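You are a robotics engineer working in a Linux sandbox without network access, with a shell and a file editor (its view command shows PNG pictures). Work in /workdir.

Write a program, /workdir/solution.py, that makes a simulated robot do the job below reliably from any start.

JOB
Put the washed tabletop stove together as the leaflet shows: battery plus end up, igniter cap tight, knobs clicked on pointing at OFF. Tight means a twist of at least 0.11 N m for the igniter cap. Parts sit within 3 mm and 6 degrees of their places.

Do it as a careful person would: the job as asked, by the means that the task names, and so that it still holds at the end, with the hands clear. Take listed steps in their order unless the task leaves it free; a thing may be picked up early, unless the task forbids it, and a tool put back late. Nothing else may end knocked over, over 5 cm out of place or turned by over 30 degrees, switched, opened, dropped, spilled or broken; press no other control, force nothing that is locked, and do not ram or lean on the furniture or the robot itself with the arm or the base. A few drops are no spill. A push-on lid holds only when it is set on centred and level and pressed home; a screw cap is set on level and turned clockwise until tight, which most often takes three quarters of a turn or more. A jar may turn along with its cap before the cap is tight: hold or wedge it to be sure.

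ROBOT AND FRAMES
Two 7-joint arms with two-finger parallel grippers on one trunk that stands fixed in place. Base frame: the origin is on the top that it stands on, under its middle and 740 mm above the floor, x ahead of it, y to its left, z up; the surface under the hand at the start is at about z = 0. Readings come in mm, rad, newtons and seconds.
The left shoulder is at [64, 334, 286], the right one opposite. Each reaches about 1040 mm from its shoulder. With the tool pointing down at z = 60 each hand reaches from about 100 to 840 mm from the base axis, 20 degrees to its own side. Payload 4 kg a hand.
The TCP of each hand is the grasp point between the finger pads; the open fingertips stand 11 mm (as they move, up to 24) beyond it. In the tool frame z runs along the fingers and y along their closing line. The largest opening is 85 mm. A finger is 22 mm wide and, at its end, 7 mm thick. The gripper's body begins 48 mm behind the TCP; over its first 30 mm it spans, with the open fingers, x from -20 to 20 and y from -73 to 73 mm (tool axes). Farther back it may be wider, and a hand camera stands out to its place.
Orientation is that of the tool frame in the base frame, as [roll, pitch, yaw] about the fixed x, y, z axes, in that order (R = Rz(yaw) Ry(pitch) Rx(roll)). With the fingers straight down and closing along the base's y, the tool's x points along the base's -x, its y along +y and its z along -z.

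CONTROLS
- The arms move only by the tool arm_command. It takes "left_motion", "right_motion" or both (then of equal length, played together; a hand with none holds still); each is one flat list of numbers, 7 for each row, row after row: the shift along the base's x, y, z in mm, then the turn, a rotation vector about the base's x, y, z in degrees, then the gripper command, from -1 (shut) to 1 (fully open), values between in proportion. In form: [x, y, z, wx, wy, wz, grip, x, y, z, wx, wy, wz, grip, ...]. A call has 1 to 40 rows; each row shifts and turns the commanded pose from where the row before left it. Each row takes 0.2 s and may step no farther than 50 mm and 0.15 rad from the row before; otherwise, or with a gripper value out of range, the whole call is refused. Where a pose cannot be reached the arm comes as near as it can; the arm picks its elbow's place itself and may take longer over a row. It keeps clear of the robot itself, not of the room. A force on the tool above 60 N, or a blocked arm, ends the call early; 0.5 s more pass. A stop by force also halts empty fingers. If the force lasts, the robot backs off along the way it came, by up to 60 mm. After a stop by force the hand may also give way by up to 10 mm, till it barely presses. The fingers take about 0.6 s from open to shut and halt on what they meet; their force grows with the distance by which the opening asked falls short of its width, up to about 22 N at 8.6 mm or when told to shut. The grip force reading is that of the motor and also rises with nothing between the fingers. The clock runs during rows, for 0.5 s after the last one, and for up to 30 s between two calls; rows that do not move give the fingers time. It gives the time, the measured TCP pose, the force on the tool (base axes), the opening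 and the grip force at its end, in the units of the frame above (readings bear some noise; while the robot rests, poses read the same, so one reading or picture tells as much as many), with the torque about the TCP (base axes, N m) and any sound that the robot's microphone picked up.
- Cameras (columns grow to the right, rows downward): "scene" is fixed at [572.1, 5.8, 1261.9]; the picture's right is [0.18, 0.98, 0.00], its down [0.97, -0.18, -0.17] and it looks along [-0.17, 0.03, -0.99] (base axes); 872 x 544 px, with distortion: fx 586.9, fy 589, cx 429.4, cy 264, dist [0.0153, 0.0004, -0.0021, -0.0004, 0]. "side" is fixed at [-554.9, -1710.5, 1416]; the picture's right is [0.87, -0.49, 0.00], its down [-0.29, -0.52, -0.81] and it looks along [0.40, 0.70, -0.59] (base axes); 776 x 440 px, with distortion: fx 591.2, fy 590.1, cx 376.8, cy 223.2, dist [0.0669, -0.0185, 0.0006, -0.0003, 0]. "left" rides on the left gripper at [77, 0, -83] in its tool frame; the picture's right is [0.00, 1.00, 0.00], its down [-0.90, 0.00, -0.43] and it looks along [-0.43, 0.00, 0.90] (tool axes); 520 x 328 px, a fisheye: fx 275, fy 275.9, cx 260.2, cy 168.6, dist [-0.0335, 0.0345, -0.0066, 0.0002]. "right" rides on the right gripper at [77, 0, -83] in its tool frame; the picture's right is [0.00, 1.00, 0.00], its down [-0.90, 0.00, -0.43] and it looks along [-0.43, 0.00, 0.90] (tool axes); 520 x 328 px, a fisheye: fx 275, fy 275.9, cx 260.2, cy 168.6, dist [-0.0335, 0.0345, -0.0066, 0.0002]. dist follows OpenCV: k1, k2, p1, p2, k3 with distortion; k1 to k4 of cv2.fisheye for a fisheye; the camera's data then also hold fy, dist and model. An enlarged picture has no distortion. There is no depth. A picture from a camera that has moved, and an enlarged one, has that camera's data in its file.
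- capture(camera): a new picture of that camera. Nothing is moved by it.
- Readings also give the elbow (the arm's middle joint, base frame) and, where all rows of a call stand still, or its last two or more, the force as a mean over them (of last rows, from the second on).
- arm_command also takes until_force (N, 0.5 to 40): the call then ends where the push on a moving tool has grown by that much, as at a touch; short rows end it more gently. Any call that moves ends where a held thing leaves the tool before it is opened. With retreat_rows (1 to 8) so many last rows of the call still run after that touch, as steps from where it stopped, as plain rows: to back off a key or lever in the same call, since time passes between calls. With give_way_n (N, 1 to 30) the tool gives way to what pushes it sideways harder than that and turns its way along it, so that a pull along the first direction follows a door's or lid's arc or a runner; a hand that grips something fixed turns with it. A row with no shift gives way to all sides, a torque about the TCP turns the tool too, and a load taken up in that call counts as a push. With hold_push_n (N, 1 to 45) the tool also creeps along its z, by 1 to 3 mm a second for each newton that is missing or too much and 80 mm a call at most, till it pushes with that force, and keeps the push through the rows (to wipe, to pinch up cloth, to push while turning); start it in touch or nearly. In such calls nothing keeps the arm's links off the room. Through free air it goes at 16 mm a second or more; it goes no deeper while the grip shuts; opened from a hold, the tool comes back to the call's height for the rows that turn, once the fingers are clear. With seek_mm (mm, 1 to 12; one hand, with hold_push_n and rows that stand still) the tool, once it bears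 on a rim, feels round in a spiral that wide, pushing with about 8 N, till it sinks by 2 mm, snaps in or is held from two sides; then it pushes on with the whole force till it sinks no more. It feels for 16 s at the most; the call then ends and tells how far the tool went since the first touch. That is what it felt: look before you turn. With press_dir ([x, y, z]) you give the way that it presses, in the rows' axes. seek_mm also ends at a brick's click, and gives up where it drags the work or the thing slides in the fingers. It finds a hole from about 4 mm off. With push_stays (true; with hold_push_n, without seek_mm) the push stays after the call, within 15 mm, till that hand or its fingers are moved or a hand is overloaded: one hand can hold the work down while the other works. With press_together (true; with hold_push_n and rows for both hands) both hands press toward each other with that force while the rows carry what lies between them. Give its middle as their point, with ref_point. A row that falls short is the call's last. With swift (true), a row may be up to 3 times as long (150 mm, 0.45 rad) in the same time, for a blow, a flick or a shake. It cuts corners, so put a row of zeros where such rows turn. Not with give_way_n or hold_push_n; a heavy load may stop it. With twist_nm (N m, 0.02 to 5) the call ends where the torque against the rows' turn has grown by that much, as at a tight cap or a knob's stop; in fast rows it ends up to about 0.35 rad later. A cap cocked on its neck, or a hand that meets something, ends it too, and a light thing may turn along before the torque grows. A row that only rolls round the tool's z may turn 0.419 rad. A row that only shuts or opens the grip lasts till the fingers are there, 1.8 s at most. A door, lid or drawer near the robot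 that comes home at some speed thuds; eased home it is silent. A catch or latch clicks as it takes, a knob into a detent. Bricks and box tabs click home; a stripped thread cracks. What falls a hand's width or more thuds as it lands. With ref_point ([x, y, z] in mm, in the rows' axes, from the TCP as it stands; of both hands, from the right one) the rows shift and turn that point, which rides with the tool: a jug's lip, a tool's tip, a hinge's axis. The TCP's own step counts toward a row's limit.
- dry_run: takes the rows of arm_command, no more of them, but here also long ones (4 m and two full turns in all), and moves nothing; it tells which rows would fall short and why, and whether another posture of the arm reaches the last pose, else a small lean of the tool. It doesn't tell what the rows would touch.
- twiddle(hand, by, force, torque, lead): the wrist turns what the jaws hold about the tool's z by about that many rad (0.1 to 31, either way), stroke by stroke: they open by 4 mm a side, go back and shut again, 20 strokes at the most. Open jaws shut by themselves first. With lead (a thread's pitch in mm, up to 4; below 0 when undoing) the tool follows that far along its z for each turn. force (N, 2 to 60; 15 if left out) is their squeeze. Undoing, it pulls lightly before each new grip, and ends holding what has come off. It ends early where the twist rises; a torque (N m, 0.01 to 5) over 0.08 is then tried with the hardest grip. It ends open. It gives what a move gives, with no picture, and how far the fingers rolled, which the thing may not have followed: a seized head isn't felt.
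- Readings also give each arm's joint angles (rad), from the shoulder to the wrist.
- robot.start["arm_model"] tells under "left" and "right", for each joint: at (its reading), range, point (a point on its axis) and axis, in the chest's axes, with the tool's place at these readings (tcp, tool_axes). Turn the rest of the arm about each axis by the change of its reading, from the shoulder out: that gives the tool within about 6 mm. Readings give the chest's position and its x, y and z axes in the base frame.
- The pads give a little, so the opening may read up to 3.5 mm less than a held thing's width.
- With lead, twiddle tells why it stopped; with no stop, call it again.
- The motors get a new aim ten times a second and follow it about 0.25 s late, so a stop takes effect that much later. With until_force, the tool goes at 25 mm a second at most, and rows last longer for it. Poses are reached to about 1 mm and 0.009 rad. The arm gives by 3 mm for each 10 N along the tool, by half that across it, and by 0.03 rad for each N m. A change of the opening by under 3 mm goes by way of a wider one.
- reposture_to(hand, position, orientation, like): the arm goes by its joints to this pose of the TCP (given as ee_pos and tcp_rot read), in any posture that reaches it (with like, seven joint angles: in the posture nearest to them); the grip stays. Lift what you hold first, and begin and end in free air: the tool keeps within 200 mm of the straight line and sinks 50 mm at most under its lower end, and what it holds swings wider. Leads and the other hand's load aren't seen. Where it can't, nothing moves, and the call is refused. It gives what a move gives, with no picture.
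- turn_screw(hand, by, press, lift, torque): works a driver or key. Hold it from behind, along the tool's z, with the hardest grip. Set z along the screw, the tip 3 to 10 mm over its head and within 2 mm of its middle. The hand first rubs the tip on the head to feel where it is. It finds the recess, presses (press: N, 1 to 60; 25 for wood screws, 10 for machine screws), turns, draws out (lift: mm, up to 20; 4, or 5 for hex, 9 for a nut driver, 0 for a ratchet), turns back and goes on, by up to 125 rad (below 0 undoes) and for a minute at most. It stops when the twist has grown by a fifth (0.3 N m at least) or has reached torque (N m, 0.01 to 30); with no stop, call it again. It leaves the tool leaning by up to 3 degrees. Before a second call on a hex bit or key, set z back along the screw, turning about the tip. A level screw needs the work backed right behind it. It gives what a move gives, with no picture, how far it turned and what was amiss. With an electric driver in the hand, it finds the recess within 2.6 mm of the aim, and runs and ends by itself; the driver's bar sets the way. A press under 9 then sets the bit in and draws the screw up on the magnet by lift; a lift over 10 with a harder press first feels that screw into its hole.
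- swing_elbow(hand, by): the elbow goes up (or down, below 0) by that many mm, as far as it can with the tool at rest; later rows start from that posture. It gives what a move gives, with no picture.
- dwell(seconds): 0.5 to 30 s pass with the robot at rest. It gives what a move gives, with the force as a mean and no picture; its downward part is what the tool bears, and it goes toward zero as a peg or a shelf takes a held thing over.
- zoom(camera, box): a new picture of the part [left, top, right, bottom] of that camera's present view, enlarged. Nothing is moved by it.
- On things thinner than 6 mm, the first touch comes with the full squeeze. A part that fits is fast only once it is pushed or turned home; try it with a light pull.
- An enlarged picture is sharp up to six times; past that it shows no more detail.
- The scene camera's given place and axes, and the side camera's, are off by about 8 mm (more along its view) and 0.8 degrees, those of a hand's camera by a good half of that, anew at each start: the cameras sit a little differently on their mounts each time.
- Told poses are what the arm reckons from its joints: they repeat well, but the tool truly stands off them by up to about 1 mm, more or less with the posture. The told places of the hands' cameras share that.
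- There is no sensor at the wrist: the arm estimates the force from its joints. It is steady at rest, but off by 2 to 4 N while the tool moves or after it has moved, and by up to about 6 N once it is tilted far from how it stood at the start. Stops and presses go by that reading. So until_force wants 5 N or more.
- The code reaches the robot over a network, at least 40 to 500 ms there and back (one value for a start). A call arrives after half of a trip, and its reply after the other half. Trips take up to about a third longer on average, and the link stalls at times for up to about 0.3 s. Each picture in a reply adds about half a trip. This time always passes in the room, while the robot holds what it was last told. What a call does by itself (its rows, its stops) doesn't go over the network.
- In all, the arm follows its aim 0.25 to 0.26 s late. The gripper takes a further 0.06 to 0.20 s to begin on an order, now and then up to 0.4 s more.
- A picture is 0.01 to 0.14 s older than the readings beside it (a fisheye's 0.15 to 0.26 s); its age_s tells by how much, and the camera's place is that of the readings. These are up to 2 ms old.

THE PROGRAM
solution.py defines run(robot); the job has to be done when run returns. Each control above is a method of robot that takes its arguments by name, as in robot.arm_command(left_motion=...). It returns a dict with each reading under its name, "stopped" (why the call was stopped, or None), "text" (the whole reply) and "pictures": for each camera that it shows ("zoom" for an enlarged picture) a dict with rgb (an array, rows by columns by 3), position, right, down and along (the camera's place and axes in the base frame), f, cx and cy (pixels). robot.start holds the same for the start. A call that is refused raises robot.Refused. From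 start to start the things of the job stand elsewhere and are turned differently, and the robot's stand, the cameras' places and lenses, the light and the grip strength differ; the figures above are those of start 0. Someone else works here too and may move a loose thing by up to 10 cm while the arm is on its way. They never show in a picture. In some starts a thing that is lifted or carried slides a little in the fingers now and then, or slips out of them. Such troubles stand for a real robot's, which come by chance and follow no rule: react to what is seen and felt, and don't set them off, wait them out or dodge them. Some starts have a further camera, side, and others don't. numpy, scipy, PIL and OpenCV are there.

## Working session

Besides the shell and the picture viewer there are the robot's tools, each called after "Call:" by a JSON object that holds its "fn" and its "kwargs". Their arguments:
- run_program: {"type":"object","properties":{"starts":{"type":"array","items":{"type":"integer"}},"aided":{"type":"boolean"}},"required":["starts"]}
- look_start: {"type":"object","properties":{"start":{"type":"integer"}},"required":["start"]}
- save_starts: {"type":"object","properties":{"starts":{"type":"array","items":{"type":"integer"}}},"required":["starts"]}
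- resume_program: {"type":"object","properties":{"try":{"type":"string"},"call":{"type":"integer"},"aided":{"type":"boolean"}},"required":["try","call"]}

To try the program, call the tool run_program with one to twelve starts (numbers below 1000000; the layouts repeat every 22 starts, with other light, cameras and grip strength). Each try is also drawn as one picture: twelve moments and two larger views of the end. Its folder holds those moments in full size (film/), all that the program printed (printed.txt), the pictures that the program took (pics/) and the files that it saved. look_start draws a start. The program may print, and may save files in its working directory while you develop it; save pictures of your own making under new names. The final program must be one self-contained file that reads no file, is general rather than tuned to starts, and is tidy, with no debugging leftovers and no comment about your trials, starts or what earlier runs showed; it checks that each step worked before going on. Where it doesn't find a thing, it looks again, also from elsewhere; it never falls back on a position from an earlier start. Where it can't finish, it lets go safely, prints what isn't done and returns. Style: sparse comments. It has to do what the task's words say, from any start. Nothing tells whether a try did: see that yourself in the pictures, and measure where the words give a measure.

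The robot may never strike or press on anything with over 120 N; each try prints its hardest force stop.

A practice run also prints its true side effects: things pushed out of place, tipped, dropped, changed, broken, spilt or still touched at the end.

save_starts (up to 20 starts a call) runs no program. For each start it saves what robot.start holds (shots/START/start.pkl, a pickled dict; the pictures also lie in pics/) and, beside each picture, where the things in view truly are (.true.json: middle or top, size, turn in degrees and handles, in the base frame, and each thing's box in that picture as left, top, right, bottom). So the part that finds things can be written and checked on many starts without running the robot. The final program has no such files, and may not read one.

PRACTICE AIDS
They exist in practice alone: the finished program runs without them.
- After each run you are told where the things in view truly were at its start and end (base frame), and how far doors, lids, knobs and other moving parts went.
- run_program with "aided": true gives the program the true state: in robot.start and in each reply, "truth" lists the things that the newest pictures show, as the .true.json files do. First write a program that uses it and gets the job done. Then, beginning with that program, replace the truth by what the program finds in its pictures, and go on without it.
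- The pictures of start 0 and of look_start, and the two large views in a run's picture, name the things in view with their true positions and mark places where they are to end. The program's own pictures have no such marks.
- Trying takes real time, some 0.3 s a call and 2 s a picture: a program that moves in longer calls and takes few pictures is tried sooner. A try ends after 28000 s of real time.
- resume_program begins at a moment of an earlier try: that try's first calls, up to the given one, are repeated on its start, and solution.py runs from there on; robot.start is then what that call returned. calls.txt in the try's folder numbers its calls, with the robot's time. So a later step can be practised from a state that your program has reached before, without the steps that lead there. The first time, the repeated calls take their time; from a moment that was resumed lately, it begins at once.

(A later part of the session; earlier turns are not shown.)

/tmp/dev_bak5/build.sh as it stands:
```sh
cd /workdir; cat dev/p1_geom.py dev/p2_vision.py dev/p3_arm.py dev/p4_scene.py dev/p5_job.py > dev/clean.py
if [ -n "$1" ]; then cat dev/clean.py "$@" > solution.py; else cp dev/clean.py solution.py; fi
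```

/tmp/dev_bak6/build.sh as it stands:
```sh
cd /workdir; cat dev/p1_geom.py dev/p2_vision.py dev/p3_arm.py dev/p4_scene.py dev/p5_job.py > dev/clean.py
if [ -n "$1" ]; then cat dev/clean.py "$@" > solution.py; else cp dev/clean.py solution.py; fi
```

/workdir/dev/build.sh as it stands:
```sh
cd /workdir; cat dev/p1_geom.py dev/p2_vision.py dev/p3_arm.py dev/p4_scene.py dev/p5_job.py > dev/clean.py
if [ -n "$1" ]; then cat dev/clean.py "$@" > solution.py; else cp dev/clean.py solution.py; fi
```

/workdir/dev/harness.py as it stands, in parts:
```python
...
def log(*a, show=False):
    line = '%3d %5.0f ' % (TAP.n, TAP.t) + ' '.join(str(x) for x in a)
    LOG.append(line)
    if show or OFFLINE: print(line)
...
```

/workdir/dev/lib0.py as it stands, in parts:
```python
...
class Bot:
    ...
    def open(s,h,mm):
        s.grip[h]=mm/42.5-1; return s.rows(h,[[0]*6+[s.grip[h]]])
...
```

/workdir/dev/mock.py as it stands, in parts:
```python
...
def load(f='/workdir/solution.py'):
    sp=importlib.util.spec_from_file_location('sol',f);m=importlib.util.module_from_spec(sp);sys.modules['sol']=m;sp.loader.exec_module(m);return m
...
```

View /workdir/pics/m.png

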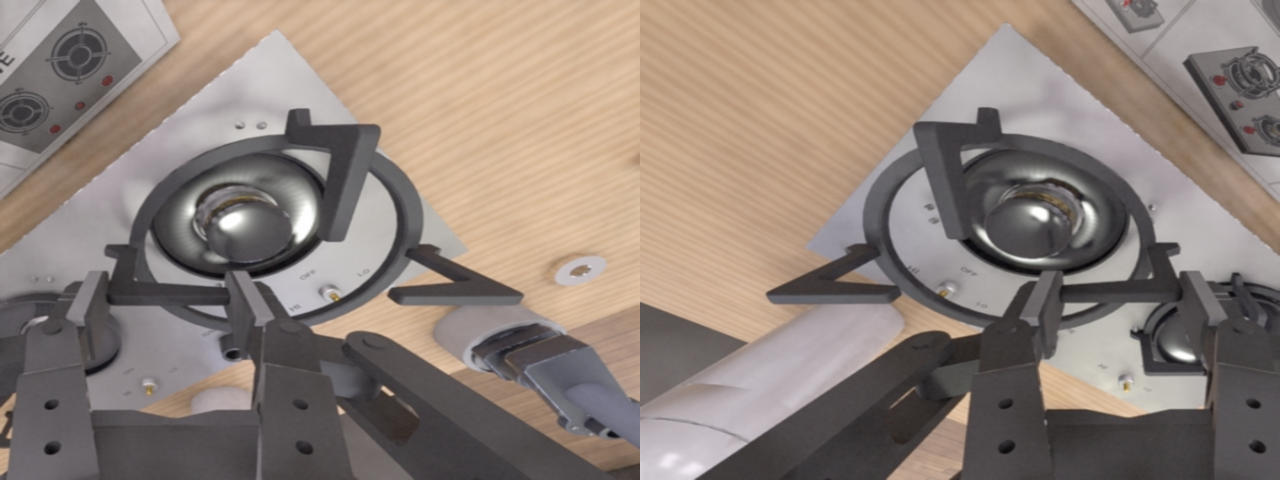

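```bash
cd /workdir; python3 - <<'E'
import pickle,re,glob,numpy as np
N={'tabletop stove':'stove','knob bezel':'bezel','stove knob':'knob'}
for d in sorted(glob.glob('runs/03[45]*')+glob.glob('runs/026*')):
    tape=pickle.load(open(d+'/tape.pkl','rb'))['tape']
    for l in open(d+'/log.txt'):
        m=re.match(r'\s*(\d+).*TROUBLE the fingers (missed|met something at) the (.*)',l)
        if m:
            c=int(m[1]);print(d,m[2],m[3])
            for i in range(c-5,c):
                r=tape[i][2];h='left' if 'left_motion' in tape[i][1] else 'right'
                print('    ',tape[i][0],r.get(h+'_ee_pos'),r.get(h+'_opening'),[x['centre'] for x in r.get('truth',[]) if N.get(x['name'],x['name'])==m[3]])
E
cat dev/pt.sh; bash dev/build.sh; timeout 560 bash dev/pt.sh | cut -c1-200 | tail -30
```

```text
runs/034_start89 missed pan support
     arm_command [103.8, 612.9, 134.3] 20.1 [[74.0, 583.0, 30.0], [397.0, 119.0, 98.0]]
     arm_command [104.4, 612.4, 91.9] 20.1 [[134.0, 543.0, 30.0], [397.0, 119.0, 98.0]]
     arm_command [104.0, 612.9, 71.8] 20.1 [[134.0, 543.0, 30.0], [397.0, 119.0, 98.0]]
     arm_command [104.1, 613.2, 71.9] 0.0 [[134.0, 543.0, 30.0], [397.0, 119.0, 98.0]]
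     arm_command [104.1, 613.2, 71.9] 20.1 [[134.0, 543.0, 30.0], [397.0, 119.0, 98.0]]
runs/035_start129 missed knob
     arm_command [169.1, -352.2, 102.7] 23.7 [[166.0, -349.0, 14.0]]
     arm_command [169.2, -352.5, 60.9] 23.7 [[213.0, -280.0, 14.0]]
     arm_command [169.3, -352.2, 40.3] 23.7 [[213.0, -280.0, 14.0]]
     arm_command [169.3, -352.2, 40.4] 0.0 [[213.0, -280.0, 14.0]]
     arm_command [169.3, -352.2, 40.3] 22.7 [[213.0, -280.0, 14.0]]
runs/035_start148 missed burner head
     arm_command [81.0, 132.6, 89.5] 63.9 [[81.0, 133.0, 13.0], [368.0, 314.0, 86.0]]
     arm_command [82.2, 132.6, 53.7] 63.9 [[158.0, 133.0, 13.0], [368.0, 314.0, 86.0]]
     arm_command [81.1, 132.1, 27.7] 64.4 [[158.0, 133.0, 13.0], [368.0, 314.0, 86.0]]
     arm_command [80.9, 132.1, 27.7] 0.0 [[158.0, 133.0, 13.0], [368.0, 314.0, 86.0]]
     arm_command [80.9, 132.1, 27.7] 64.4 [[158.0, 133.0, 13.0], [368.0, 314.0, 86.0]]
runs/035_start201 missed burner cap
     arm_command [436.1, -157.1, 85.2] 64.0 [[353.0, 305.0, 106.0], [380.0, -133.0, 6.0]]
     arm_command [435.9, -156.8, 40.3] 64.0 [[353.0, 305.0, 106.0], [347.0, -118.0, 6.0]]
     arm_command [435.8, -157.0, 23.6] 64.0 [[353.0, 305.0, 106.0], [347.0, -118.0, 6.0]]
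     arm_command [435.9, -157.0, 23.8] 0.0 [[353.0, 305.0, 106.0], [347.0, -118.0, 6.0]]
     arm_command [435.9, -157.1, 24.1] 64.8 [[353.0, 305.0, 106.0], [347.0, -118.0, 6.0]]
cd /workdir; cat dev/p1_geom.py dev/p2_vision.py dev/p3_arm.py dev/p4_scene.py dev/p5_job.py > dev/clean.py
(timeout 550 python3 dev/plan_test.py $(seq 0 2 21) > /tmp/a.txt 2>&1 &  timeout 550 python3 dev/plan_test.py $(seq 1 2 21) > /tmp/b.txt 2>&1; wait); cat /tmp/a.txt /tmp/b.txt | sort -n -s | uniq -c | cut -c 6-
 1 0 t=406 cpu=32 repos=1 arms=50 hea:L0.9/12 rin:R0.3/12 sup:L0.8/22 rin:R0.5 bat:R0.5 bez:R0.9 bez:R1.3/32 **kno:R1.5/32 kno:R0.6
 1 1 t=404 cpu=30 repos=0 arms=37 hea:L0.9/12 hea:R0.7/12 rin:L0.5/12 rin:L1.0/12 bat:R0.7 bez:L1.3/12 bez:L0.8 **kno:R1.3/12 kno:R1.0
 1 2 t=400 cpu=30 repos=1 arms=60 pan:L0.9/22 hea:R0.4/12 rin:L1.0/12 cap:R0.6 cap:R0.7/12 sup:R0.9 bez:R0.9/12 bez:R1.3/32 kno:R0.5
 1 3 t=393 cpu=28 repos=2 arms=34 rin:L0.8/12 bat:R0.7 bez:R1.3 bez:L1.4/12 kno:R1.7
 1 4 t=422 cpu=33 repos=1 arms=52 pan:L0.4/12 hea:R0.4/12 rin:R0.4/12 rin:R1.0/32 cap:R0.4/12 cap:R0.7/22 bat:R2.5/45 bez:R1.1/12 bez:R1.0/22 **kno:R0.9
 1 5 t=410 cpu=32 repos=1 arms=51 pan:L0.3/12 hea:R1.2/42 rin:L0.6 rin:R1.2/32 cap:R0.6 cap:R0.4/12 sup:L0.7/12 bat:R0.6/12 bez:R0.6 bez:R0.8/12 **kno:R1.9/22 kno:L0.6
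 1 6 t=410 cpu=31 repos=0 arms=42 hea:L0.4/12 hea:L1.1/22 bat:R0.7 bez:L1.3/12 bez:L1.5/22 **kno:R1.8/12 kno:R1.4
 1 7 t=420 cpu=37 repos=1 arms=20 pan:L0.4/12 hea:L0.8/12 hea:L1.5/12 rin:L0.5/12 rin:R0.7/12 cap:L0.7/12 cap:R0.4/12 sup:L0.7/12 rin:R0.6 bat:R1.0/12 bez:R1.3/12 bez:L0.6 **kno:R2.6/32 kno:R1.4
 1 8 t=393 cpu=31 repos=1 arms=33 hea:L1.0/12 rin:L0.7 sup:L0.8/22 bat:L0.7/12 bez:L1.1/12 bez:L1.2/12 kno:R1.1
 1 9 t=404 cpu=35 repos=1 arms=38 pan:L0.4/12 rin:L0.5 rin:R0.8/22 cap:R0.6 sup:L0.8/22 rin:R0.5 bat:R0.5 bez:R1.3/12 bez:L1.5/22 **kno:R0.9/12 kno:R0.5
 1 10 t=448 cpu=34 repos=1 arms=30 hea:R1.4/12 **hea:L2.6/42n sup:L0.8/22 bat:R1.3/22 bez:R1.1 bez:R1.6/32 **kno:L2.0 kno:R1.5
 1 11 t=393 cpu=31 repos=1 arms=63 pan:L0.5/12 hea:L0.8/12 hea:R0.9/32 rin:R0.5 rin:R0.7/22 cap:R0.6/12 cap:R0.4/12 sup:R0.9 bat:R0.6/12 bez:R0.6 bez:R1.3/32 **kno:R0.6/12
 1 12 t=394 cpu=33 repos=1 arms=21 hea:L0.6 hea:R1.4/42 rin:L0.5/12 rin:R1.7/42 cap:L0.4/12 bat:R0.7 bez:R1.3 bez:L0.6 kno:R1.7
 1 13 t=394 cpu=30 repos=2 arms=30 rin:R0.8/12 bat:R0.7 bez:L1.0/12 bez:R0.5 kno:R1.6
 1 14 t=427 cpu=31 repos=1 arms=34 hea:L0.9/22 hea:R0.7/12 rin:R0.5/12 sup:L0.5 bat:R2.5/45 bez:R1.0 bez:L0.7 **kno:R3.3/32 kno:R2.3
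 1 15 t=444 cpu=35 repos=4 arms=42 bat:R0.7 bez:R1.2 bez:R1.1/12 **kno:L2.5/12 kno:R1.5
 1 16 t=429 cpu=31 repos=2 arms=49 rin:R1.2/32 bat:R0.7 bez:R1.1 bez:L1.0/12 **kno:R1.9/22 kno:R0.8
 1 17 t=390 cpu=30 repos=1 arms=36 hea:L0.7/22 rin:L0.5 cap:L0.5 bat:R0.7 bez:R1.1 bez:L1.4/12 kno:R1.8
 1 18 t=380 cpu=30 repos=1 arms=39 pan:R0.6 hea:R0.4/12 hea:R0.9/32 rin:R0.3/12 rin:R0.6/12 cap:R0.4/12 bat:R0.7/12 bez:R1.1/22
 1 19 t=392 cpu=32 repos=1 arms=57 pan:L0.6/12 hea:L0.7/22 rin:L0.5 rin:R0.5 bat:R0.6 bez:R1.2/12 bez:R1.4/32 **kno:R2.3/32 kno:R0.6
 1 20 t=395 cpu=28 repos=1 arms=45 hea:R0.5 rin:L0.6 bat:R0.9 bez:L1.4/12 bez:R2.3/42 kno:R1.6
 1 21 t=398 cpu=33 repos=0 arms=47 hea:R1.3/42 rin:L0.7/22 rin:L0.9/12 sup:L0.7/12 rin:R0.5 bat:R0.6 bez:R0.8 bez:R1.0/22 **kno:R0.9/12 kno:R0.5
```

```bash
cd /workdir; cat > dev/mg.py <<'E'
import glob,sys,re,os,collections,numpy as np
K='(drip pan|burner head|flame ring|burner cap|pan support|wok ring|battery|igniter cap|bezel|knob)'
S=collections.defaultdict(list)
for d in [d for a in sys.argv[1:] for d in sorted(glob.glob(f'/workdir/runs/{a}*'))]:
    nm=os.path.basename(d).replace('_start',':')[1:];first=False
    if not os.path.exists(d+'/log.txt'): continue
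    for l in open(d+'/log.txt'):
        n=nm+'@'+(l.split() or [''])[0]
        if m:=re.search('next_move == \w+ '+K,l): kind=m[1];first=True
        elif (m:=re.search('spot_again True '+K+'.* sc (\S+)',l)) and first: S['spot',kind].append((float(m[2]),n));first=False
        elif m:=re.search('sight_load +'+K+' sc (\S+) t(\S+) slid \[(.*?)\]',l):
            S['load',kind].append((float(m[2]),n));S['tilt',kind].append((-float(m[3]),n))
        elif m:=re.search(' lower (-?\d\S+)',l): S['lower',kind].append((-round(float(m[1]),1),n))
        elif m:=re.search('is_seated (\w+) '+K+' sc (\S+) off \[(.*?)\]',l):
            S['seat',m[2]].append((float(m[3]),n+m[1][0]));S['off',m[2]].append((-round(np.linalg.norm(np.array(m[4].split(),float)[:3]),1),n+m[1][0]))
        elif m:=re.search('twist_borne (\S+)',l): S['twist',''].append((round(float(m[1]),2),n))
for k in sorted(S): v=sorted(S[k]);print(*k,len(v),'med',abs(v[len(v)//2][0]),' '.join('%g(%s)'%(abs(a),b) for a,b in v[:3]))
E
python3 -W ignore dev/mg.py 026 034 035
```

```text
load battery 21 med 0.96 0.87(26:76@219) 0.87(26:80@230) 0.89(35:158@230)
load bezel 44 med 0.89 0.75(35:200@281) 0.77(35:129@300) 0.8(34:156@277)
load burner cap 49 med 0.84 0.75(35:129@152) 0.77(26:84@174) 0.77(35:129@137)
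load burner head 49 med 0.78 0.59(26:84@85) 0.7(26:72@73) 0.7(26:92@102)
load drip pan 48 med 0.9 0.61(26:73@41) 0.79(35:158@39) 0.8(34:156@53)
load flame ring 46 med 0.94 0.26(26:78@109) 0.4(35:188@120) 0.51(35:104@121)
load igniter cap 28 med 0.88 0.72(35:104@265) 0.77(35:129@231) 0.8(34:191@254)
load knob 59 med 0.95 0.86(35:158@346) 0.87(26:76@322) 0.87(35:200@296)
load pan support 43 med 0.66 0.49(34:145@160) 0.49(34:145@166) 0.58(26:76@171)
load wok ring 23 med 0.58 0.46(26:69@191) 0.48(35:200@198) 0.5(26:80@198)
lower battery 21 med 2.3 1.6(35:200@215) 1.8(26:69@208) 1.8(34:191@224)
lower bezel 44 med 0.1 7(35:188@287) 6.7(34:197@312) 1(34:89@330)
lower burner cap 49 med 0.0 0.6(34:145@132) 0.6(35:188@153) 0.5(34:89@157)
lower burner head 49 med 0.2 0.6(34:104@111) 0.6(34:104@92) 0.6(34:156@71)
lower drip pan 48 med 0.3 0.3(26:92@73) 0.3(34:104@61) 0.3(34:119@75)
lower flame ring 46 med 0.1 0.6(35:201@112) 0.5(34:145@100) 0.4(26:76@113)
lower igniter cap 28 med 0.0 4.7(26:80@250) 3.7(34:89@261) 1(35:148@243)
lower knob 59 med 0.1 8(26:72@348) 3.1(26:80@365) 3.1(35:104@385)
lower pan support 44 med 0.1 50.2(35:168@169) 3.6(34:145@163) 0.7(26:69@177)
lower wok ring 23 med 0.4 7.1(26:84@239) 6.7(26:80@200) 4(26:80@195)
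off battery 22 med 0.8 18.1(26:80@235F) 2.8(26:69@211T) 2(26:92@243T)
off bezel 42 med 0.8 3.6(26:69@268T) 2.6(26:92@295T) 2.1(26:84@346T)
off burner cap 69 med 0.9 2.9(26:69@132T) 2.8(26:84@162F) 2.2(26:92@152T)
off burner head 47 med 0.8 3.6(26:69@71T) 2.1(26:92@92T) 1.7(34:197@109T)
off drip pan 48 med 0.7 2.5(26:92@76T) 2.2(26:69@56T) 1.3(26:73@46T)
off flame ring 46 med 1.1 4.1(26:69@101T) 2.4(26:73@135T) 2.3(26:92@122T)
off igniter cap 22 med 0.7 2.5(26:69@248F) 2.3(26:69@250F) 1.5(26:92@279T)
off knob 42 med 0.6 3.3(26:69@301T) 1.8(26:72@320T) 1.8(26:92@343T)
off pan support 58 med 0.9 3.1(26:69@180T) 2.3(35:188@336T) 1.9(34:145@172T)
off wok ring 26 med 0.7 4.1(26:69@196T) 2.6(35:200@203T) 2.5(35:200@322T)
seat battery 22 med 0.96 0.39(26:80@235F) 0.84(35:201@221T) 0.86(26:92@243T)
seat bezel 42 med 0.93 0.76(34:89@306T) 0.85(26:73@295T) 0.86(26:73@311T)
seat burner cap 69 med 0.92 0.71(35:104@223T) 0.71(35:104@402T) 0.75(35:148@394T)
seat burner head 47 med 0.91 0.75(26:84@117T) 0.77(26:78@83T) 0.79(35:188@94T)
seat drip pan 48 med 0.83 0.74(26:69@41T) 0.74(35:158@59T) 0.74(35:188@48T)
seat flame ring 46 med 0.97 0.93(34:119@123T) 0.94(26:76@131T) 0.94(34:145@103T)
seat igniter cap 22 med 0.96 0.92(35:158@271T) 0.94(26:69@250F) 0.94(26:72@256T)
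seat knob 42 med 0.91 0.73(35:129@347T) 0.78(35:158@335T) 0.79(35:129@365T)
seat pan support 58 med 0.75 0.64(26:92@212T) 0.67(35:129@371T) 0.68(35:188@189T)
seat wok ring 26 med 0.78 0.67(35:158@357T) 0.68(35:129@206T) 0.69(26:76@208T)
spot battery 21 med 0.97 0.84(35:158@223) 0.87(26:92@231) 0.92(26:80@223)
spot bezel 45 med 0.94 0.86(26:84@319) 0.86(35:129@293) 0.87(26:80@307)
spot burner cap 50 med 0.9 0.82(26:84@150) 0.83(26:73@139) 0.84(26:78@133)
spot burner head 57 med 0.85 0.7(26:76@74) 0.72(26:80@59) 0.73(34:197@97)
spot drip pan 48 med 0.92 0.8(26:92@64) 0.81(35:158@47) 0.84(35:158@32)
spot flame ring 47 med 0.93 0.78(35:129@115) 0.82(34:156@92) 0.86(34:145@91)
spot igniter cap 26 med 0.8 0.6(35:129@224) 0.65(34:191@247) 0.66(34:191@231)
spot knob 60 med 0.89 0.75(35:104@341) 0.76(26:84@349) 0.78(35:148@368)
spot pan support 47 med 0.77 0.68(26:92@187) 0.7(35:158@191) 0.71(26:92@199)
spot wok ring 22 med 0.81 0.74(26:78@181) 0.75(26:76@196) 0.78(35:129@194)
tilt battery 21 med 0.4 0.9(34:119@229) 0.7(26:72@215) 0.7(34:156@210)
tilt bezel 44 med 0.2 0.6(26:76@271) 0.5(34:119@297) 0.5(34:145@266)
tilt burner cap 49 med 0.3 0.9(26:92@162) 0.8(34:156@131) 0.7(26:69@127)
tilt burner head 49 med 0.3 90.2(34:104@108) 4.7(34:168@70) 4.5(35:168@85)
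tilt drip pan 48 med 0.5 1.2(34:168@40) 1.1(34:119@73) 1(26:69@36)
tilt flame ring 46 med 0.3 0.7(34:119@118) 0.7(34:197@120) 0.6(35:148@115)
tilt igniter cap 28 med 0.3 1.7(35:104@265) 1.5(34:89@264) 1.4(26:84@273)
tilt knob 59 med 0.3 1(26:80@380) 0.7(26:72@298) 0.7(26:72@330)
tilt pan support 43 med 0.5 17.2(26:69@174) 6.7(35:200@181) 5(26:80@160)
tilt wok ring 23 med 0.7 1.9(35:200@198) 1.3(34:119@214) 1.2(34:145@198)
twist  21 med 0.41 0.25(35:104@303) 0.27(34:191@277) 0.32(26:76@257)
```

```bash
cd /workdir; grep -E "calibrate" runs/026_start69/log.txt runs/026_start92/log.txt | cut -c1-200; grep -E "next_move|sight_stove|is_seated" runs/026_start69/log.txt | sed -E 's/next_move == (\w+) ([a-z ]+).*/\1 \2/; s/ +/ /g' | cut -c1-130 | sed -n 9,28p; for x in 026_start78:109 035_start188:120 035_start104:121 035_start188:287 034_start197:312 026_start84:239 026_start80:200 026_start72:348; do r=${x%:*}; c=${x#*:}; echo == $x; awk -v c=$c '$1>=c-3 && $1<=c+7' runs/$r/log.txt | grep -E "sight_|lower|seek" | sed -E 's/ +/ /g' | cut -c1-150; done
```

```text
runs/026_start69/log.txt: 16    21 calibrate left ok=True [-2.12, 1.52, 10.08, -0.2, 0.37, -0.15] stove [320.4 200.4   0. ] y-89.7 t0.0 s9.00 TRUE d[-1.6 -0.6  0. ] y-90.0 t0 z[0.0, 92.0] 
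runs/026_start69/log.txt: 25    44 calibrate right ok=True [0.53, 4.32, 2.21, -0.2, -0.07, -0.18] stove [320.4 200.4   0. ] y-89.7 t0.0 s9.00 TRUE d[-1.6 -0.6  0. ] y-90.0 t0 z[0.0, 92.0] 
runs/026_start92/log.txt: 16    38 calibrate left ok=True [-1.63, 0.79, -7.4, 0.33, -0.28, 0.01] stove [280.1 -86.1  -0. ] y0.8 t0.0 s9.00 TRUE d[ 0.1  0.9 -0. ] y1.0 t0 z[0.0, 92.0] 
runs/026_start92/log.txt: 28    71 calibrate right ok=True [1.27, 3.75, 0.96, -0.21, 0.34, -0.0] stove [280.1 -86.1  -0. ] y0.8 t0.0 s9.00 TRUE d[ 0.1  0.9 -0. ] y1.0 t0 z[0.0, 92.0] 
 56 101 left burner head 
 66 125 sight_stove [2.7, -0.1, 0.21, 0.0, 0.0, -0.0] #24
 71 132 sight_stove [3.14, -0.26, 0.21, 0.0, -0.0, -0.0] #25
 71 132 is_seated True burner head sc 0.94 off [ 3.4 -0.9 0.7 -0.3 0.4 0.4] TRUE d[ 0.4 -0.3 0.2] y-90.0 t0 z[73.0, 98.0] #25
 71 132 left burner head 
 81 149 sight_stove [0.45, 0.19, 0.15, 0.0, 0.0, -0.0] #27
 86 156 sight_stove [-0.3, 0.05, 0.15, -0.0, 0.0, -0.0] #28
 86 156 is_seated True burner head sc 0.91 off [-0.2 -0. 0.5 0.2 0.3 0.2] TRUE d[-0.3 -0.5 -0. ] y-90.0 t0 z[73.0, 98.0] #28
 86 156 left flame ring 
 96 178 sight_stove [3.42, 0.69, 0.14, 0.0, 0.0, 0.0] #30
101 185 sight_stove [3.03, 0.44, 0.21, 0.0, 0.0, 0.0] #31
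101 185 is_seated True flame ring sc 0.98 off [4. 0.5 0.4 0.1 0.3 0. ] TRUE d[-0.1 0.1 -0.2] y-174.0 t0 z[93.0, 106.0] #31
101 185 right flame ring 
111 203 sight_stove [0.56, 0.17, 0.08, -0.0, -0.0, -0.0] #33
116 210 sight_stove [0.86, 0.2, -0.05, -0.0, -0.0, -0.0] #34
116 210 is_seated True flame ring sc 0.98 off [ 1.5 0.6 0. -0.4 0.3 0. ] TRUE d[ 0.5 0.2 -0.5] y28.0 t0 z[93.0, 106.0] #34
116 210 left burner cap 
127 234 sight_stove [2.56, 0.96, 0.03, -0.0, 0.0, 0.0] #36
132 240 sight_stove [2.93, 0.38, 0.23, 0.0, 0.0, 0.0] #37
132 240 is_seated True burner cap sc 0.95 off [2.8 0.1 0.6 0.1 0.5 0. ] TRUE d[ 0.8 -0.4 0.6] y-30.0 t0 z[100.0, 112.0] #37
== 026_start78:109
109 201 sight_load flame ring sc 0.26 t0.0 slid [-0.2 0. 0. -0.3 -0.1 -0.2] TRUE d[ 0.4 0.2 -0.2] y7.0 t0 z[124.0, 137.0] #29
109 201 sight_stove [0.09, 0.34, -0.05, 0.0, -0.0, 0.0] #29
111 205 lower 0.24086177282531196 
114 207 sight_stove [0.32, -0.09, -0.14, 0.0, 0.0, 0.0] #30
== 035_start188:120
120 255 sight_load flame ring sc 0.40 t0.4 slid [-0.6 0. -0.1 -0.4 -0.3 -0.5] TRUE d[ 1. -0.2 0.2] y8.0 t0 z[125.0, 138.0] #37
120 255 sight_stove [0.77, 0.31, -0.17, 0.0, -0.0, 0.0] #37
122 260 lower 0.12542083052501596 
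125 264 sight_stove [0.43, 0.42, -0.09, -0.0, -0.0, 0.0] #38
== 035_start104:121
121 245 sight_load flame ring sc 0.51 t0.2 slid [ 0.1 -0.2 0. -0.1 -0.4 0.4] TRUE d[-0.8 0.1 0.5] y-141.0 t0 z[125.0, 138.0] #37
121 245 sight_stove [0.55, -0.9, 0.12, -0.0, 0.0, -0.0] #37
123 250 lower -0.1714582012973409 
126 252 sight_stove [0.23, -0.56, 0.02, -0.0, -0.0, -0.0] #38
== 035_start188:287
285 685 sight_load bezel sc 0.91 t0.3 slid [ 0.2 0.1 0.7 0.1 0. -0.1] TRUE d[-0.4 -0. -0. ] y-65.0 t0 z[113.0, 122.0] #64
285 685 sight_stove [0.06, -0.18, 0.08, -0.0, 0.0, 0.0] #64
287 690 lower 6.988465207954661 
290 694 sight_load bezel sc 0.89 t0.4 slid [ 0.2 0.1 0.7 0.1 0. -0.1] TRUE d[ 0.4 -1. -0.1] y-65.0 t0 z[112.0, 122.0] #65
290 694 sight_stove [0.09, -0.23, 0.03, -0.0, -0.0, 0.0] #65
292 699 lower 0.02706117086935933 
== 034_start197:312
310 760 sight_load bezel sc 0.88 t0.2 slid [-1.4 0.2 -0.6 -0. -0.2 -0.2] TRUE d[-0.1 -0.7 0.2] y-105.0 t0 z[112.0, 122.0] #80
310 760 sight_stove [1.14, 0.2, 0.06, 0.0, 0.0, 0.0] #80
312 766 lower 6.683102952170998 
315 769 sight_load bezel sc 0.88 t0.2 slid [-1.4 0.2 -0.6 -0. -0.2 -0.2] TRUE d[-0.4 -1.1 0.1] y-106.0 t0 z[112.0, 122.0] #81
315 769 sight_stove [0.62, -0.14, 0.05, 0.0, 0.0, 0.0] #81
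317 774 lower 0.09796211424125545 
== 026_start84:239
237 523 sight_load wok ring sc 0.53 t0.6 slid [-0.3 0.6 2.3 -0.8 -0.2 -0. ] TRUE d[-0.6 -0. -0. ] y-1.0 t1 z[152.0, 196.0] #61
237 523 sight_stove [0.3, -0.65, 0.01, 0.0, 0.0, -0.0] #61
239 528 lower 7.064716288958607 
242 531 sight_load wok ring sc 0.61 t0.6 slid [-0.1 0.6 1.2 -0.4 0.3 -1.8] TRUE d[ 0.2 -0.3 0.5] y-1.0 t0 z[156.0, 196.0] #62
242 531 sight_stove [0.41, -0.95, -0.02, 0.0, 0.0, -0.0] #62
244 536 lower -0.44554194591532337 
== 026_start80:200
198 339 sight_load wok ring sc 0.50 t0.5 slid [-0.2 0.6 -0.3 -0.5 -0.8 -0.1] TRUE d[-0.3 0.2 1. ] y4.0 t1 z[155.0, 198.0] #50
198 339 sight_stove [-0.66, -0.09, -0.08, 0.0, 0.0, -0.0] #50
200 343 lower 6.667734409017896 
201 347 3r L {'hold_push_n': 9, 'seek_mm': 3, 'press_dir': [0, 0, -1]} [408.7 278.7 148.5] F [-1.1 2. -1.3] Tz 0.02 op 8.8 STOP stopped in row 3 (left
204 350 sight_stove [-0.84, 0.07, -0.26, -0.0, 0.0, -0.0] #51
== 026_start72:348
346 686 sight_load knob sc 0.93 t0.3 slid [-0.3 0. 0.7 0.1 0.1 0.1] #76
346 686 sight_stove [-0.2, -1.12, -0.01, 0.0, 0.0, 0.0] #76
348 689 lower 7.975719166748746 
351 692 sight_load knob sc 0.95 t0.0 slid [-0.4 -0. 0.9 0.1 0.1 0.2] #77
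351 692 sight_stove [-0.25, -0.8, 0.03, -0.0, 0.0, 0.0] #77
353 696 lower -0.5592040255438491 
```

```bash
cd /workdir; ls; ls dev; wc -l dev/p*.py solution.py; awk 'length>120' solution.py | wc -l; grep -n "def sight_load" -A60 dev/p*.py | cut -c1-170
```

```text
dev
pics
runs
shots
solution.py
start0
bt.py
build.sh
clean.py
crop.py
d1.py
d2.py
dc.py
drop.py
dt.py
e1.py
e2.py
e3.py
ed.py
fe.py
gs.py
harness.py
kin0.py
l.sh
lib0.py
m1.py
m2.py
m3.py
m4.py
m5.py
meas.py
mg.py
mock.py
mont.py
ov.py
p1.pkl
p1_geom.py
p2_vision.py
p3_arm.py
p4_scene.py
p5_job.py
plan_test.py
pt.sh
res.py
resume.py
sl.py
sl2.py
sl3.py
slips.py
ss.py
st.py
su.py
t1.py
t2.py
t3.py
t4.py
tr.py
vt.py
x.py
xfin.py
   287 dev/p1_geom.py
   336 dev/p2_vision.py
   303 dev/p3_arm.py
   428 dev/p4_scene.py
   548 dev/p5_job.py
    47 dev/plan_test.py
  1902 solution.py
  3851 total
0
dev/p5_job.py:294:    def sight_load(self, view):
dev/p5_job.py-295-        """Measures how the part lies in the fingers. It may have slid, most likely the way that gravity pulled it."""
dev/p5_job.py-296-        arm, part, grip = self.held
dev/p5_job.py-297-        part.pose, up = arm.tool @ grip, (grip @ inv(self.source))[:3, 2]
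dev/p5_job.py-298-        pads = arm.tool @ shift(z=tip_length(arm.opening) - 6) @ turn('y', bearing(-up[[2, 0]]))
dev/p5_job.py-299-        edges = moved_edges(inv(part.pose), view.seen_edges([part], []))
dev/p5_job.py-300-        guesses = [(part.pose, (0.7, 0.5, 0.4, 0.5, 0.6, 3))]
dev/p5_job.py-301-        for across, pitches, count in (([0], [0], 1), (np.arange(-12, 12.1, 1.5), range(-24, 25, 3), 3)):
dev/p5_job.py-302-            slid = [pads @ shift(x, 0, z) @ turn('y', pitch) @ inv(pads) @ part.pose
dev/p5_job.py-303-                    for x, z, pitch in product(across, np.arange(-4.5, 14, 1.5), pitches)]
dev/p5_job.py-304-            slid = best_poses(view, slid, edges[::len(edges) // 120 + 1], blur=0.7) if len(edges) else []
dev/p5_job.py-305-            guesses += [(pose, (0.6 * count, 0.5, 1.5, 1, 0.7 * count, 3)) for pose in slid[:4 * count:4]]
dev/p5_job.py-306-        options = []
dev/p5_job.py-307-        for pose, spread in guesses:
dev/p5_job.py-308-            option = Thing(part.kind, pose)
dev/p5_job.py-309-            fit([view], [option], spread, 2.5, frame=pads)
dev/p5_job.py-310-            option.score = appraise(view, option, paint_weight=0.3)
dev/p5_job.py-311-            slide = step_between(shift(), inv(pads) @ option.pose @ inv(part.pose) @ pads)
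dev/p5_job.py-312-            x, _, z, _, pitch, _ = np.maximum(abs(slide) - 0.5, 0)
dev/p5_job.py-313-            options.append((option.score - min(0.3, 0.05 * x + 0.018 * z ** 0.5 + 0.055 * pitch ** 0.5), option))
dev/p5_job.py-314-        best = max(options, key=lambda pair: pair[0])[1]
dev/p5_job.py-315-        if best.score < 0.35:
dev/p5_job.py-316-            raise Trouble(f'the {part.kind} does not lie in the fingers as it should')
dev/p5_job.py-317-        part.pose = best.pose
dev/p5_job.py-318-        self.held = Hold(arm, part, inv(arm.tool) @ part.pose)
dev/p5_job.py-319-
dev/p5_job.py-320-    def sight_stove(self, view, part):
dev/p5_job.py-321-        """The stove's pose as this view has it, which cancels the arm's own small error there."""
dev/p5_job.py-322-        group = [Thing(t.kind, t.pose) for t in (self.stove, *(t for t in self.room.things if t.fitted))]
dev/p5_job.py-323-        edges, brass = view.seen_edges(group, [part]), BRASS[view.in_sight(BRASS, [part, *group])]
dev/p5_job.py-324-        if len(edges) > 20:
dev/p5_job.py-325-            shifts = [shift(x, y) for x, y in product(np.arange(-4, 4.1, 0.5), repeat=2)]
dev/p5_job.py-326-            best = best_poses(view, shifts, edges, [('brass', brass)] * (len(brass) > 12))[0]
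dev/p5_job.py-327-            group = [Thing(t.kind, best @ t.pose) for t in group]
dev/p5_job.py-328-            fit([view], group, (1, 1, 0.3, 0.01, 0.01, 0.01), 1, [part])
dev/p5_job.py-329-        return group[0].pose
dev/p5_job.py-330-
dev/p5_job.py-331-    def lower(self, tool, entry):
dev/p5_job.py-332-        """Lowers the held part till it bears; gives how far the hand stays above the tool pose."""
dev/p5_job.py-333-        arm = self.held.arm
dev/p5_job.py-334-        above = np.clip(arm.tool[2, 3] - tool[2, 3], entry + 5, entry + 14)
dev/p5_job.py-335-        arm.move(shift(z=above) @ tool, shift(z=entry + 4) @ tool, mm=12, rest=2)
dev/p5_job.py-336-        self.check_hold()
dev/p5_job.py-337-        arm.descend(*(shift(z=z) @ tool for z in ([22, -2] if entry > 40 else [-2])))
dev/p5_job.py-338-        self.check_hold()
dev/p5_job.py-339-        return arm.tool[2, 3] - tool[2, 3]
dev/p5_job.py-340-
dev/p5_job.py-341-    def set_down(self, goal, insist=False):
dev/p5_job.py-342-        arm, part, grip = self.held
dev/p5_job.py-343-        self.travel(arm, self.raised(arm, shift(z=25) @ goal @ inv(grip), HOVER - 25), part)
dev/p5_job.py-344-        self.check_hold()
dev/p5_job.py-345-        with suppress(Trouble):
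dev/p5_job.py-346-            self.sight_load(self.cameras[arm].look(surroundings(part, 15)))
dev/p5_job.py-347-        tool = goal @ inv(self.held.grip)
dev/p5_job.py-348-        if self.lower(tool, max(20, arm.tool[2, 3] - tool[2, 3] - 4)) > 8 and not insist:
dev/p5_job.py-349-            raise Trouble(f'something lies where the {part.kind} was to be set down')
dev/p5_job.py-350-        self.let_go()
dev/p5_job.py-351-        part.pose, part.astray = goal, False
dev/p5_job.py-352-
dev/p5_job.py-353-    def viewpoint(self, goal):
dev/p5_job.py-354-        """A tool pose over the seat, drawn back if it can be so that a small part doesn't hide its seat."""
--
dev/plan_test.py:26:    def sight_load(s,v): pass
dev/plan_test.py-27-    def sight_stove(s,v,p): return s.stove.pose
dev/plan_test.py-28-    def is_seated(s,*a): return True
dev/plan_test.py-29-    def click_on(s,*a): pass
dev/plan_test.py-30-    def screw_on(s,*a): pass
dev/plan_test.py-31-    def check_all(s): pass
dev/plan_test.py-32-    def pick(s,plan):
dev/plan_test.py-33-        s.robot.hold=m.PARTS[plan.part.kind].width
dev/plan_test.py-34-        T=plan.part.pose@plan.grasp.tool;lean=180-m.tilt_of(T)
dev/plan_test.py-35-        s.log.append('%s%s:%s%.1f%s%s'%('' if plan.goal[2,3]>20 else '**',plan.part.kind.split()[-1][:3],plan.arm.name[0].upper(),plan.cost,'/%d'%roun
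dev/plan_test.py-36-        return super().pick(plan)
dev/plan_test.py-37-for n in (map(int,sys.argv[1:]) if sys.argv[1:] else range(22)):
dev/plan_test.py-38-    r=Mock(m,n);j=J(r);j.n=n;j.log=[];t0=time.time();j.held=None;j.find_everything()
dev/plan_test.py-39-    try:
dev/plan_test.py-40-        for kind,seat in m.STEPS:
dev/plan_test.py-41-            if not [t for t in j.room.of_kind(kind) if not t.fitted]: continue
dev/plan_test.py-42-            for _ in range(4):
dev/plan_test.py-43-                if j.attempt(kind,seat): break
dev/plan_test.py-44-            else: j.log.append('FAIL')
dev/plan_test.py-45-    except m.Trouble as e: j.log.append('TROUBLE %s'%e)
dev/plan_test.py-46-    print(n,'t=%d cpu=%d repos=%d arms=%d'%(r.rd['time_s'],time.time()-t0,r.repos,r.least),' '.join(l for l in j.log if len(l)>8 or l[5:]>'0.4'),flush
dev/plan_test.py-47-    if r.least<8: print(n,r.where)
```

```bash
cd /workdir; cat dev/vt.py; cat dev/mg.py; ls runs | tail -20; ls runs/035_start188 | head -20
```

```text
import pickle,glob,sys,time,json,os
exec(''.join(open(f'/workdir/dev/{n}.py').read() for n in ('p1_geom','p2_vision','p3_arm','p4_scene','p5_job')))
np.set_printoptions(precision=2,suppress=True,linewidth=170)
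N={'tabletop stove':'stove','knob bezel':'bezel','stove knob':'knob'}
MOUNT=shift(77,0,-83)@turn('y',-25.45)@turn('z',90)
class Cam:
    def __init__(s,m=None): s.mount=shift() if m is None else m.copy(); s.table_tone=np.log(np.float32([150,108,76]));s.arm=None;s.table_share=.33;s.name='x'
def told(d): return pose_of(d['position'],Rotation.from_matrix(np.array([d['right'],d['down'],d['along']]).T).as_matrix())
def jv(run,n):
    f=f'/workdir/runs/{run}/pics/{n:03d}_zoom';d=json.load(open(f+'.json'));d['rgb']=cv2.imread(f+'.png')[...,::-1]
    return View(Cam(told(d)),d,shift())
def hv(f,cam=None):
    f=glob.glob(f+'*.png')[0][:-4];d=pickle.load(open(f+'.pkl','rb'));d['rgb']=cv2.imread(f+'.png')[...,::-1]
    tool=d['tool'] if 'tool' in d else pose_of(d['tcp'],d['Rt'])
    v=View(cam or Cam(MOUNT),d,tool,[Thing('fingers',tool,finger_shape(min(85,d['opening'])))]);v.d=d;v.name=f
    return v
def draw(v,things,others=(),k=1,gam=.7,label=True):
    im=cv2.resize(((np.clip(v.rgb,0,255)/255.)**gam*255).astype('u1'),None,fx=k,fy=k,interpolation=cv2.INTER_CUBIC)
    for t in things:
        e=v.own_edges(t);e=e[v.in_sight(e[:,:3],[o for o in others if o is not t])]
        if not len(e): continue
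        al=max(1,.45*v.scale(t.middle()));o,c,_=v.edge_offsets(e,al+.5)
        for u,g in zip(v.project(e[:,:3]),(abs(o)<al)&(c>.2)):
            cv2.circle(im,tuple(np.round(((u+.5)*k-.5)*16).astype(int).tolist()),10,(0,255,0) if g else (255,0,255),-1,cv2.LINE_AA,4)
        if label: cv2.putText(im,'%s %.2f'%(t.kind.split()[-1],t.score),tuple((v.project(t.middle())*k+[15,-15]).astype(int).tolist()),0,.45,(0,255,255),1)
    return im
def close(v,things,p,half,size=280,others=(),text=''):
    k=size/(2*half*v.scale(np.array(p)));im=draw(v,things,others,k,label=False);u=((v.project(np.array(p,float))+.5)*k).astype(int)
    im=np.pad(im,((size,size),(size,size),(0,0)))[u[1]+size//2:u[1]+size//2+size,u[0]+size//2:u[0]+size//2+size].copy()
    if im.shape[:2]!=(size,size): im=np.zeros((size,size,3),'u1')
    cv2.putText(im,text,(3,14),0,.45,(255,255,0),1);return im
def grid(ims,cols,out='/workdir/pics/m.png'):
    H=max(i.shape[0] for i in ims);W=max(i.shape[1] for i in ims);ims=[np.pad(i,((0,H-i.shape[0]),(0,W-i.shape[1]),(0,0))) for i in ims]
    while len(ims)%cols: ims.append(0*ims[0])
    cv2.imwrite(out,np.vstack([np.hstack(ims[i:i+cols]) for i in range(0,len(ims),cols)])[...,::-1])
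def desc(t): return '%-12s %s yaw %.1f tilt %.1f score %.2f'%(t.kind,t.pose[:3,3].round(1),yaw_of(t.pose),tilt_of(t.pose),t.score)
class Run:
    def __init__(s,name):
        s.dir=sorted(glob.glob(f'/workdir/runs/{name}') or glob.glob(f'/workdir/runs/{name}*'))[-1];s.d=pickle.load(open(s.dir+'/tape.pkl','rb'))
        s.files=sorted(glob.glob(s.dir+'/pics/*zoom.png'),key=lambda f:int(f.split('/')[-1].split('_')[0]));s.pics=[];rd=dict(s.d['start'])
        for i,(n,k,r) in enumerate(s.d['tape']):
            if isinstance(r,str): continue
            if n=='zoom': s.pics.append((i,k['camera'],r['pictures']['zoom'],dict(rd),r.get('truth')))
            else: rd.update(r)
        s.files=s.files[-len(s.pics):]
    def state(s,call):
        c=[(x['n'],x['state']) for x in s.d['cases']]+list(s.d['states'].items())
        return max([x for x in c if x[0]<=call+1] or c[:1],key=lambda x:x[0])[1]
    def things(s,st):
        out=[]
        for k,p,sc,f in st['things']:
            t=Thing(k,p.copy());t.score,t.fitted=sc,f;out.append(t)
        for t,a in zip(out,st.get('astray',[])): t.astray=a
        return out
    def view(s,i,st=None):
        call,cam,d,rd,truth=s.pics[i];st=st or s.state(call);c=Cam(st['mounts'][cam][0]);c.table_tone=st['mounts'][cam][1];c.name=cam
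        d=dict(d,rgb=cv2.imread(s.files[i])[...,::-1]);arms=[Arm(None,rd,n) for n in ('left','right')]
        balls=np.vstack([a.balls() for a in arms if a.name!=cam])
        if cam=='scene': v=View(c,d,shift(),[],balls)
        else:
            a=arms[cam=='right'];c.arm=a;v=View(c,d,a.tool,[Thing('fingers',a.tool,finger_shape(a.opening))],balls)
        v.truth,v.things,v.rd=truth,s.things(st),rd
        return v
def offline_job(r,call):
    """A Job with the state and readings of that call; it cannot move."""
    rd=dict(r.d['start'])
    for n,k,x in r.d['tape'][:call]:
        if not isinstance(x,str) and n!='zoom': rd.update(x)
    rd['pictures']={c:dict(f=1,cx=1,cy=1,rgb=np.zeros((2,2,3)),right=[1,0,0],down=[0,1,0],along=[0,0,1],position=[0,0,0]) for c in ('scene','left','right')}
    class R: start=rd
    job=Job(R);st=r.state(call-1);job.room.things[:]=r.things(st)
    for c in (job.scene,*job.cameras.values()): c.mount,c.table_tone,c.f,c.centre,c.size=st['mounts'][c.name]
    job.calibrated=[a for a in job.arms if a.name in st['calibrated']];job.room.corner=st['corner'];job.room.right_edge=st['edge'];job.area=st['area']
    job.stove=(job.room.of_kind('stove') or [None])[0]
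    for a,w in zip(job.arms,st['widths']): a.width=w
    return job
import glob,sys,re,os,collections,numpy as np
K='(drip pan|burner head|flame ring|burner cap|pan support|wok ring|battery|igniter cap|bezel|knob)'
S=collections.defaultdict(list)
for d in [d for a in sys.argv[1:] for d in sorted(glob.glob(f'/workdir/runs/{a}*'))]:
    nm=os.path.basename(d).replace('_start',':')[1:];first=False
    if not os.path.exists(d+'/log.txt'): continue
    for l in open(d+'/log.txt'):
        n=nm+'@'+(l.split() or [''])[0]
        if m:=re.search('next_move == \w+ '+K,l): kind=m[1];first=True
        elif (m:=re.search('spot_again True '+K+'.* sc (\S+)',l)) and first: S['spot',kind].append((float(m[2]),n));first=False
        elif m:=re.search('sight_load +'+K+' sc (\S+) t(\S+) slid \[(.*?)\]',l):
            S['load',kind].append((float(m[2]),n));S['tilt',kind].append((-float(m[3]),n))
        elif m:=re.search(' lower (-?\d\S+)',l): S['lower',kind].append((-round(float(m[1]),1),n))
        elif m:=re.search('is_seated (\w+) '+K+' sc (\S+) off \[(.*?)\]',l):
            S['seat',m[2]].append((float(m[3]),n+m[1][0]));S['off',m[2]].append((-round(np.linalg.norm(np.array(m[4].split(),float)[:3]),1),n+m[1][0]))
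        elif m:=re.search('twist_borne (\S+)',l): S['twist',''].append((round(float(m[1]),2),n))
for k in sorted(S): v=sorted(S[k]);print(*k,len(v),'med',abs(v[len(v)//2][0]),' '.join('%g(%s)'%(abs(a),b) for a,b in v[:3]))
027_start48
027_start51
027_start89
034_start104
034_start119
034_start145
034_start156
034_start168
034_start191
034_start197
034_start89
035_start104
035_start129
035_start148
035_start158
035_start168
035_start188
035_start200
035_start201
036_start168
calls.txt
film
film.png
log.txt
pics
printed.txt
solution.py
tape.pkl
```

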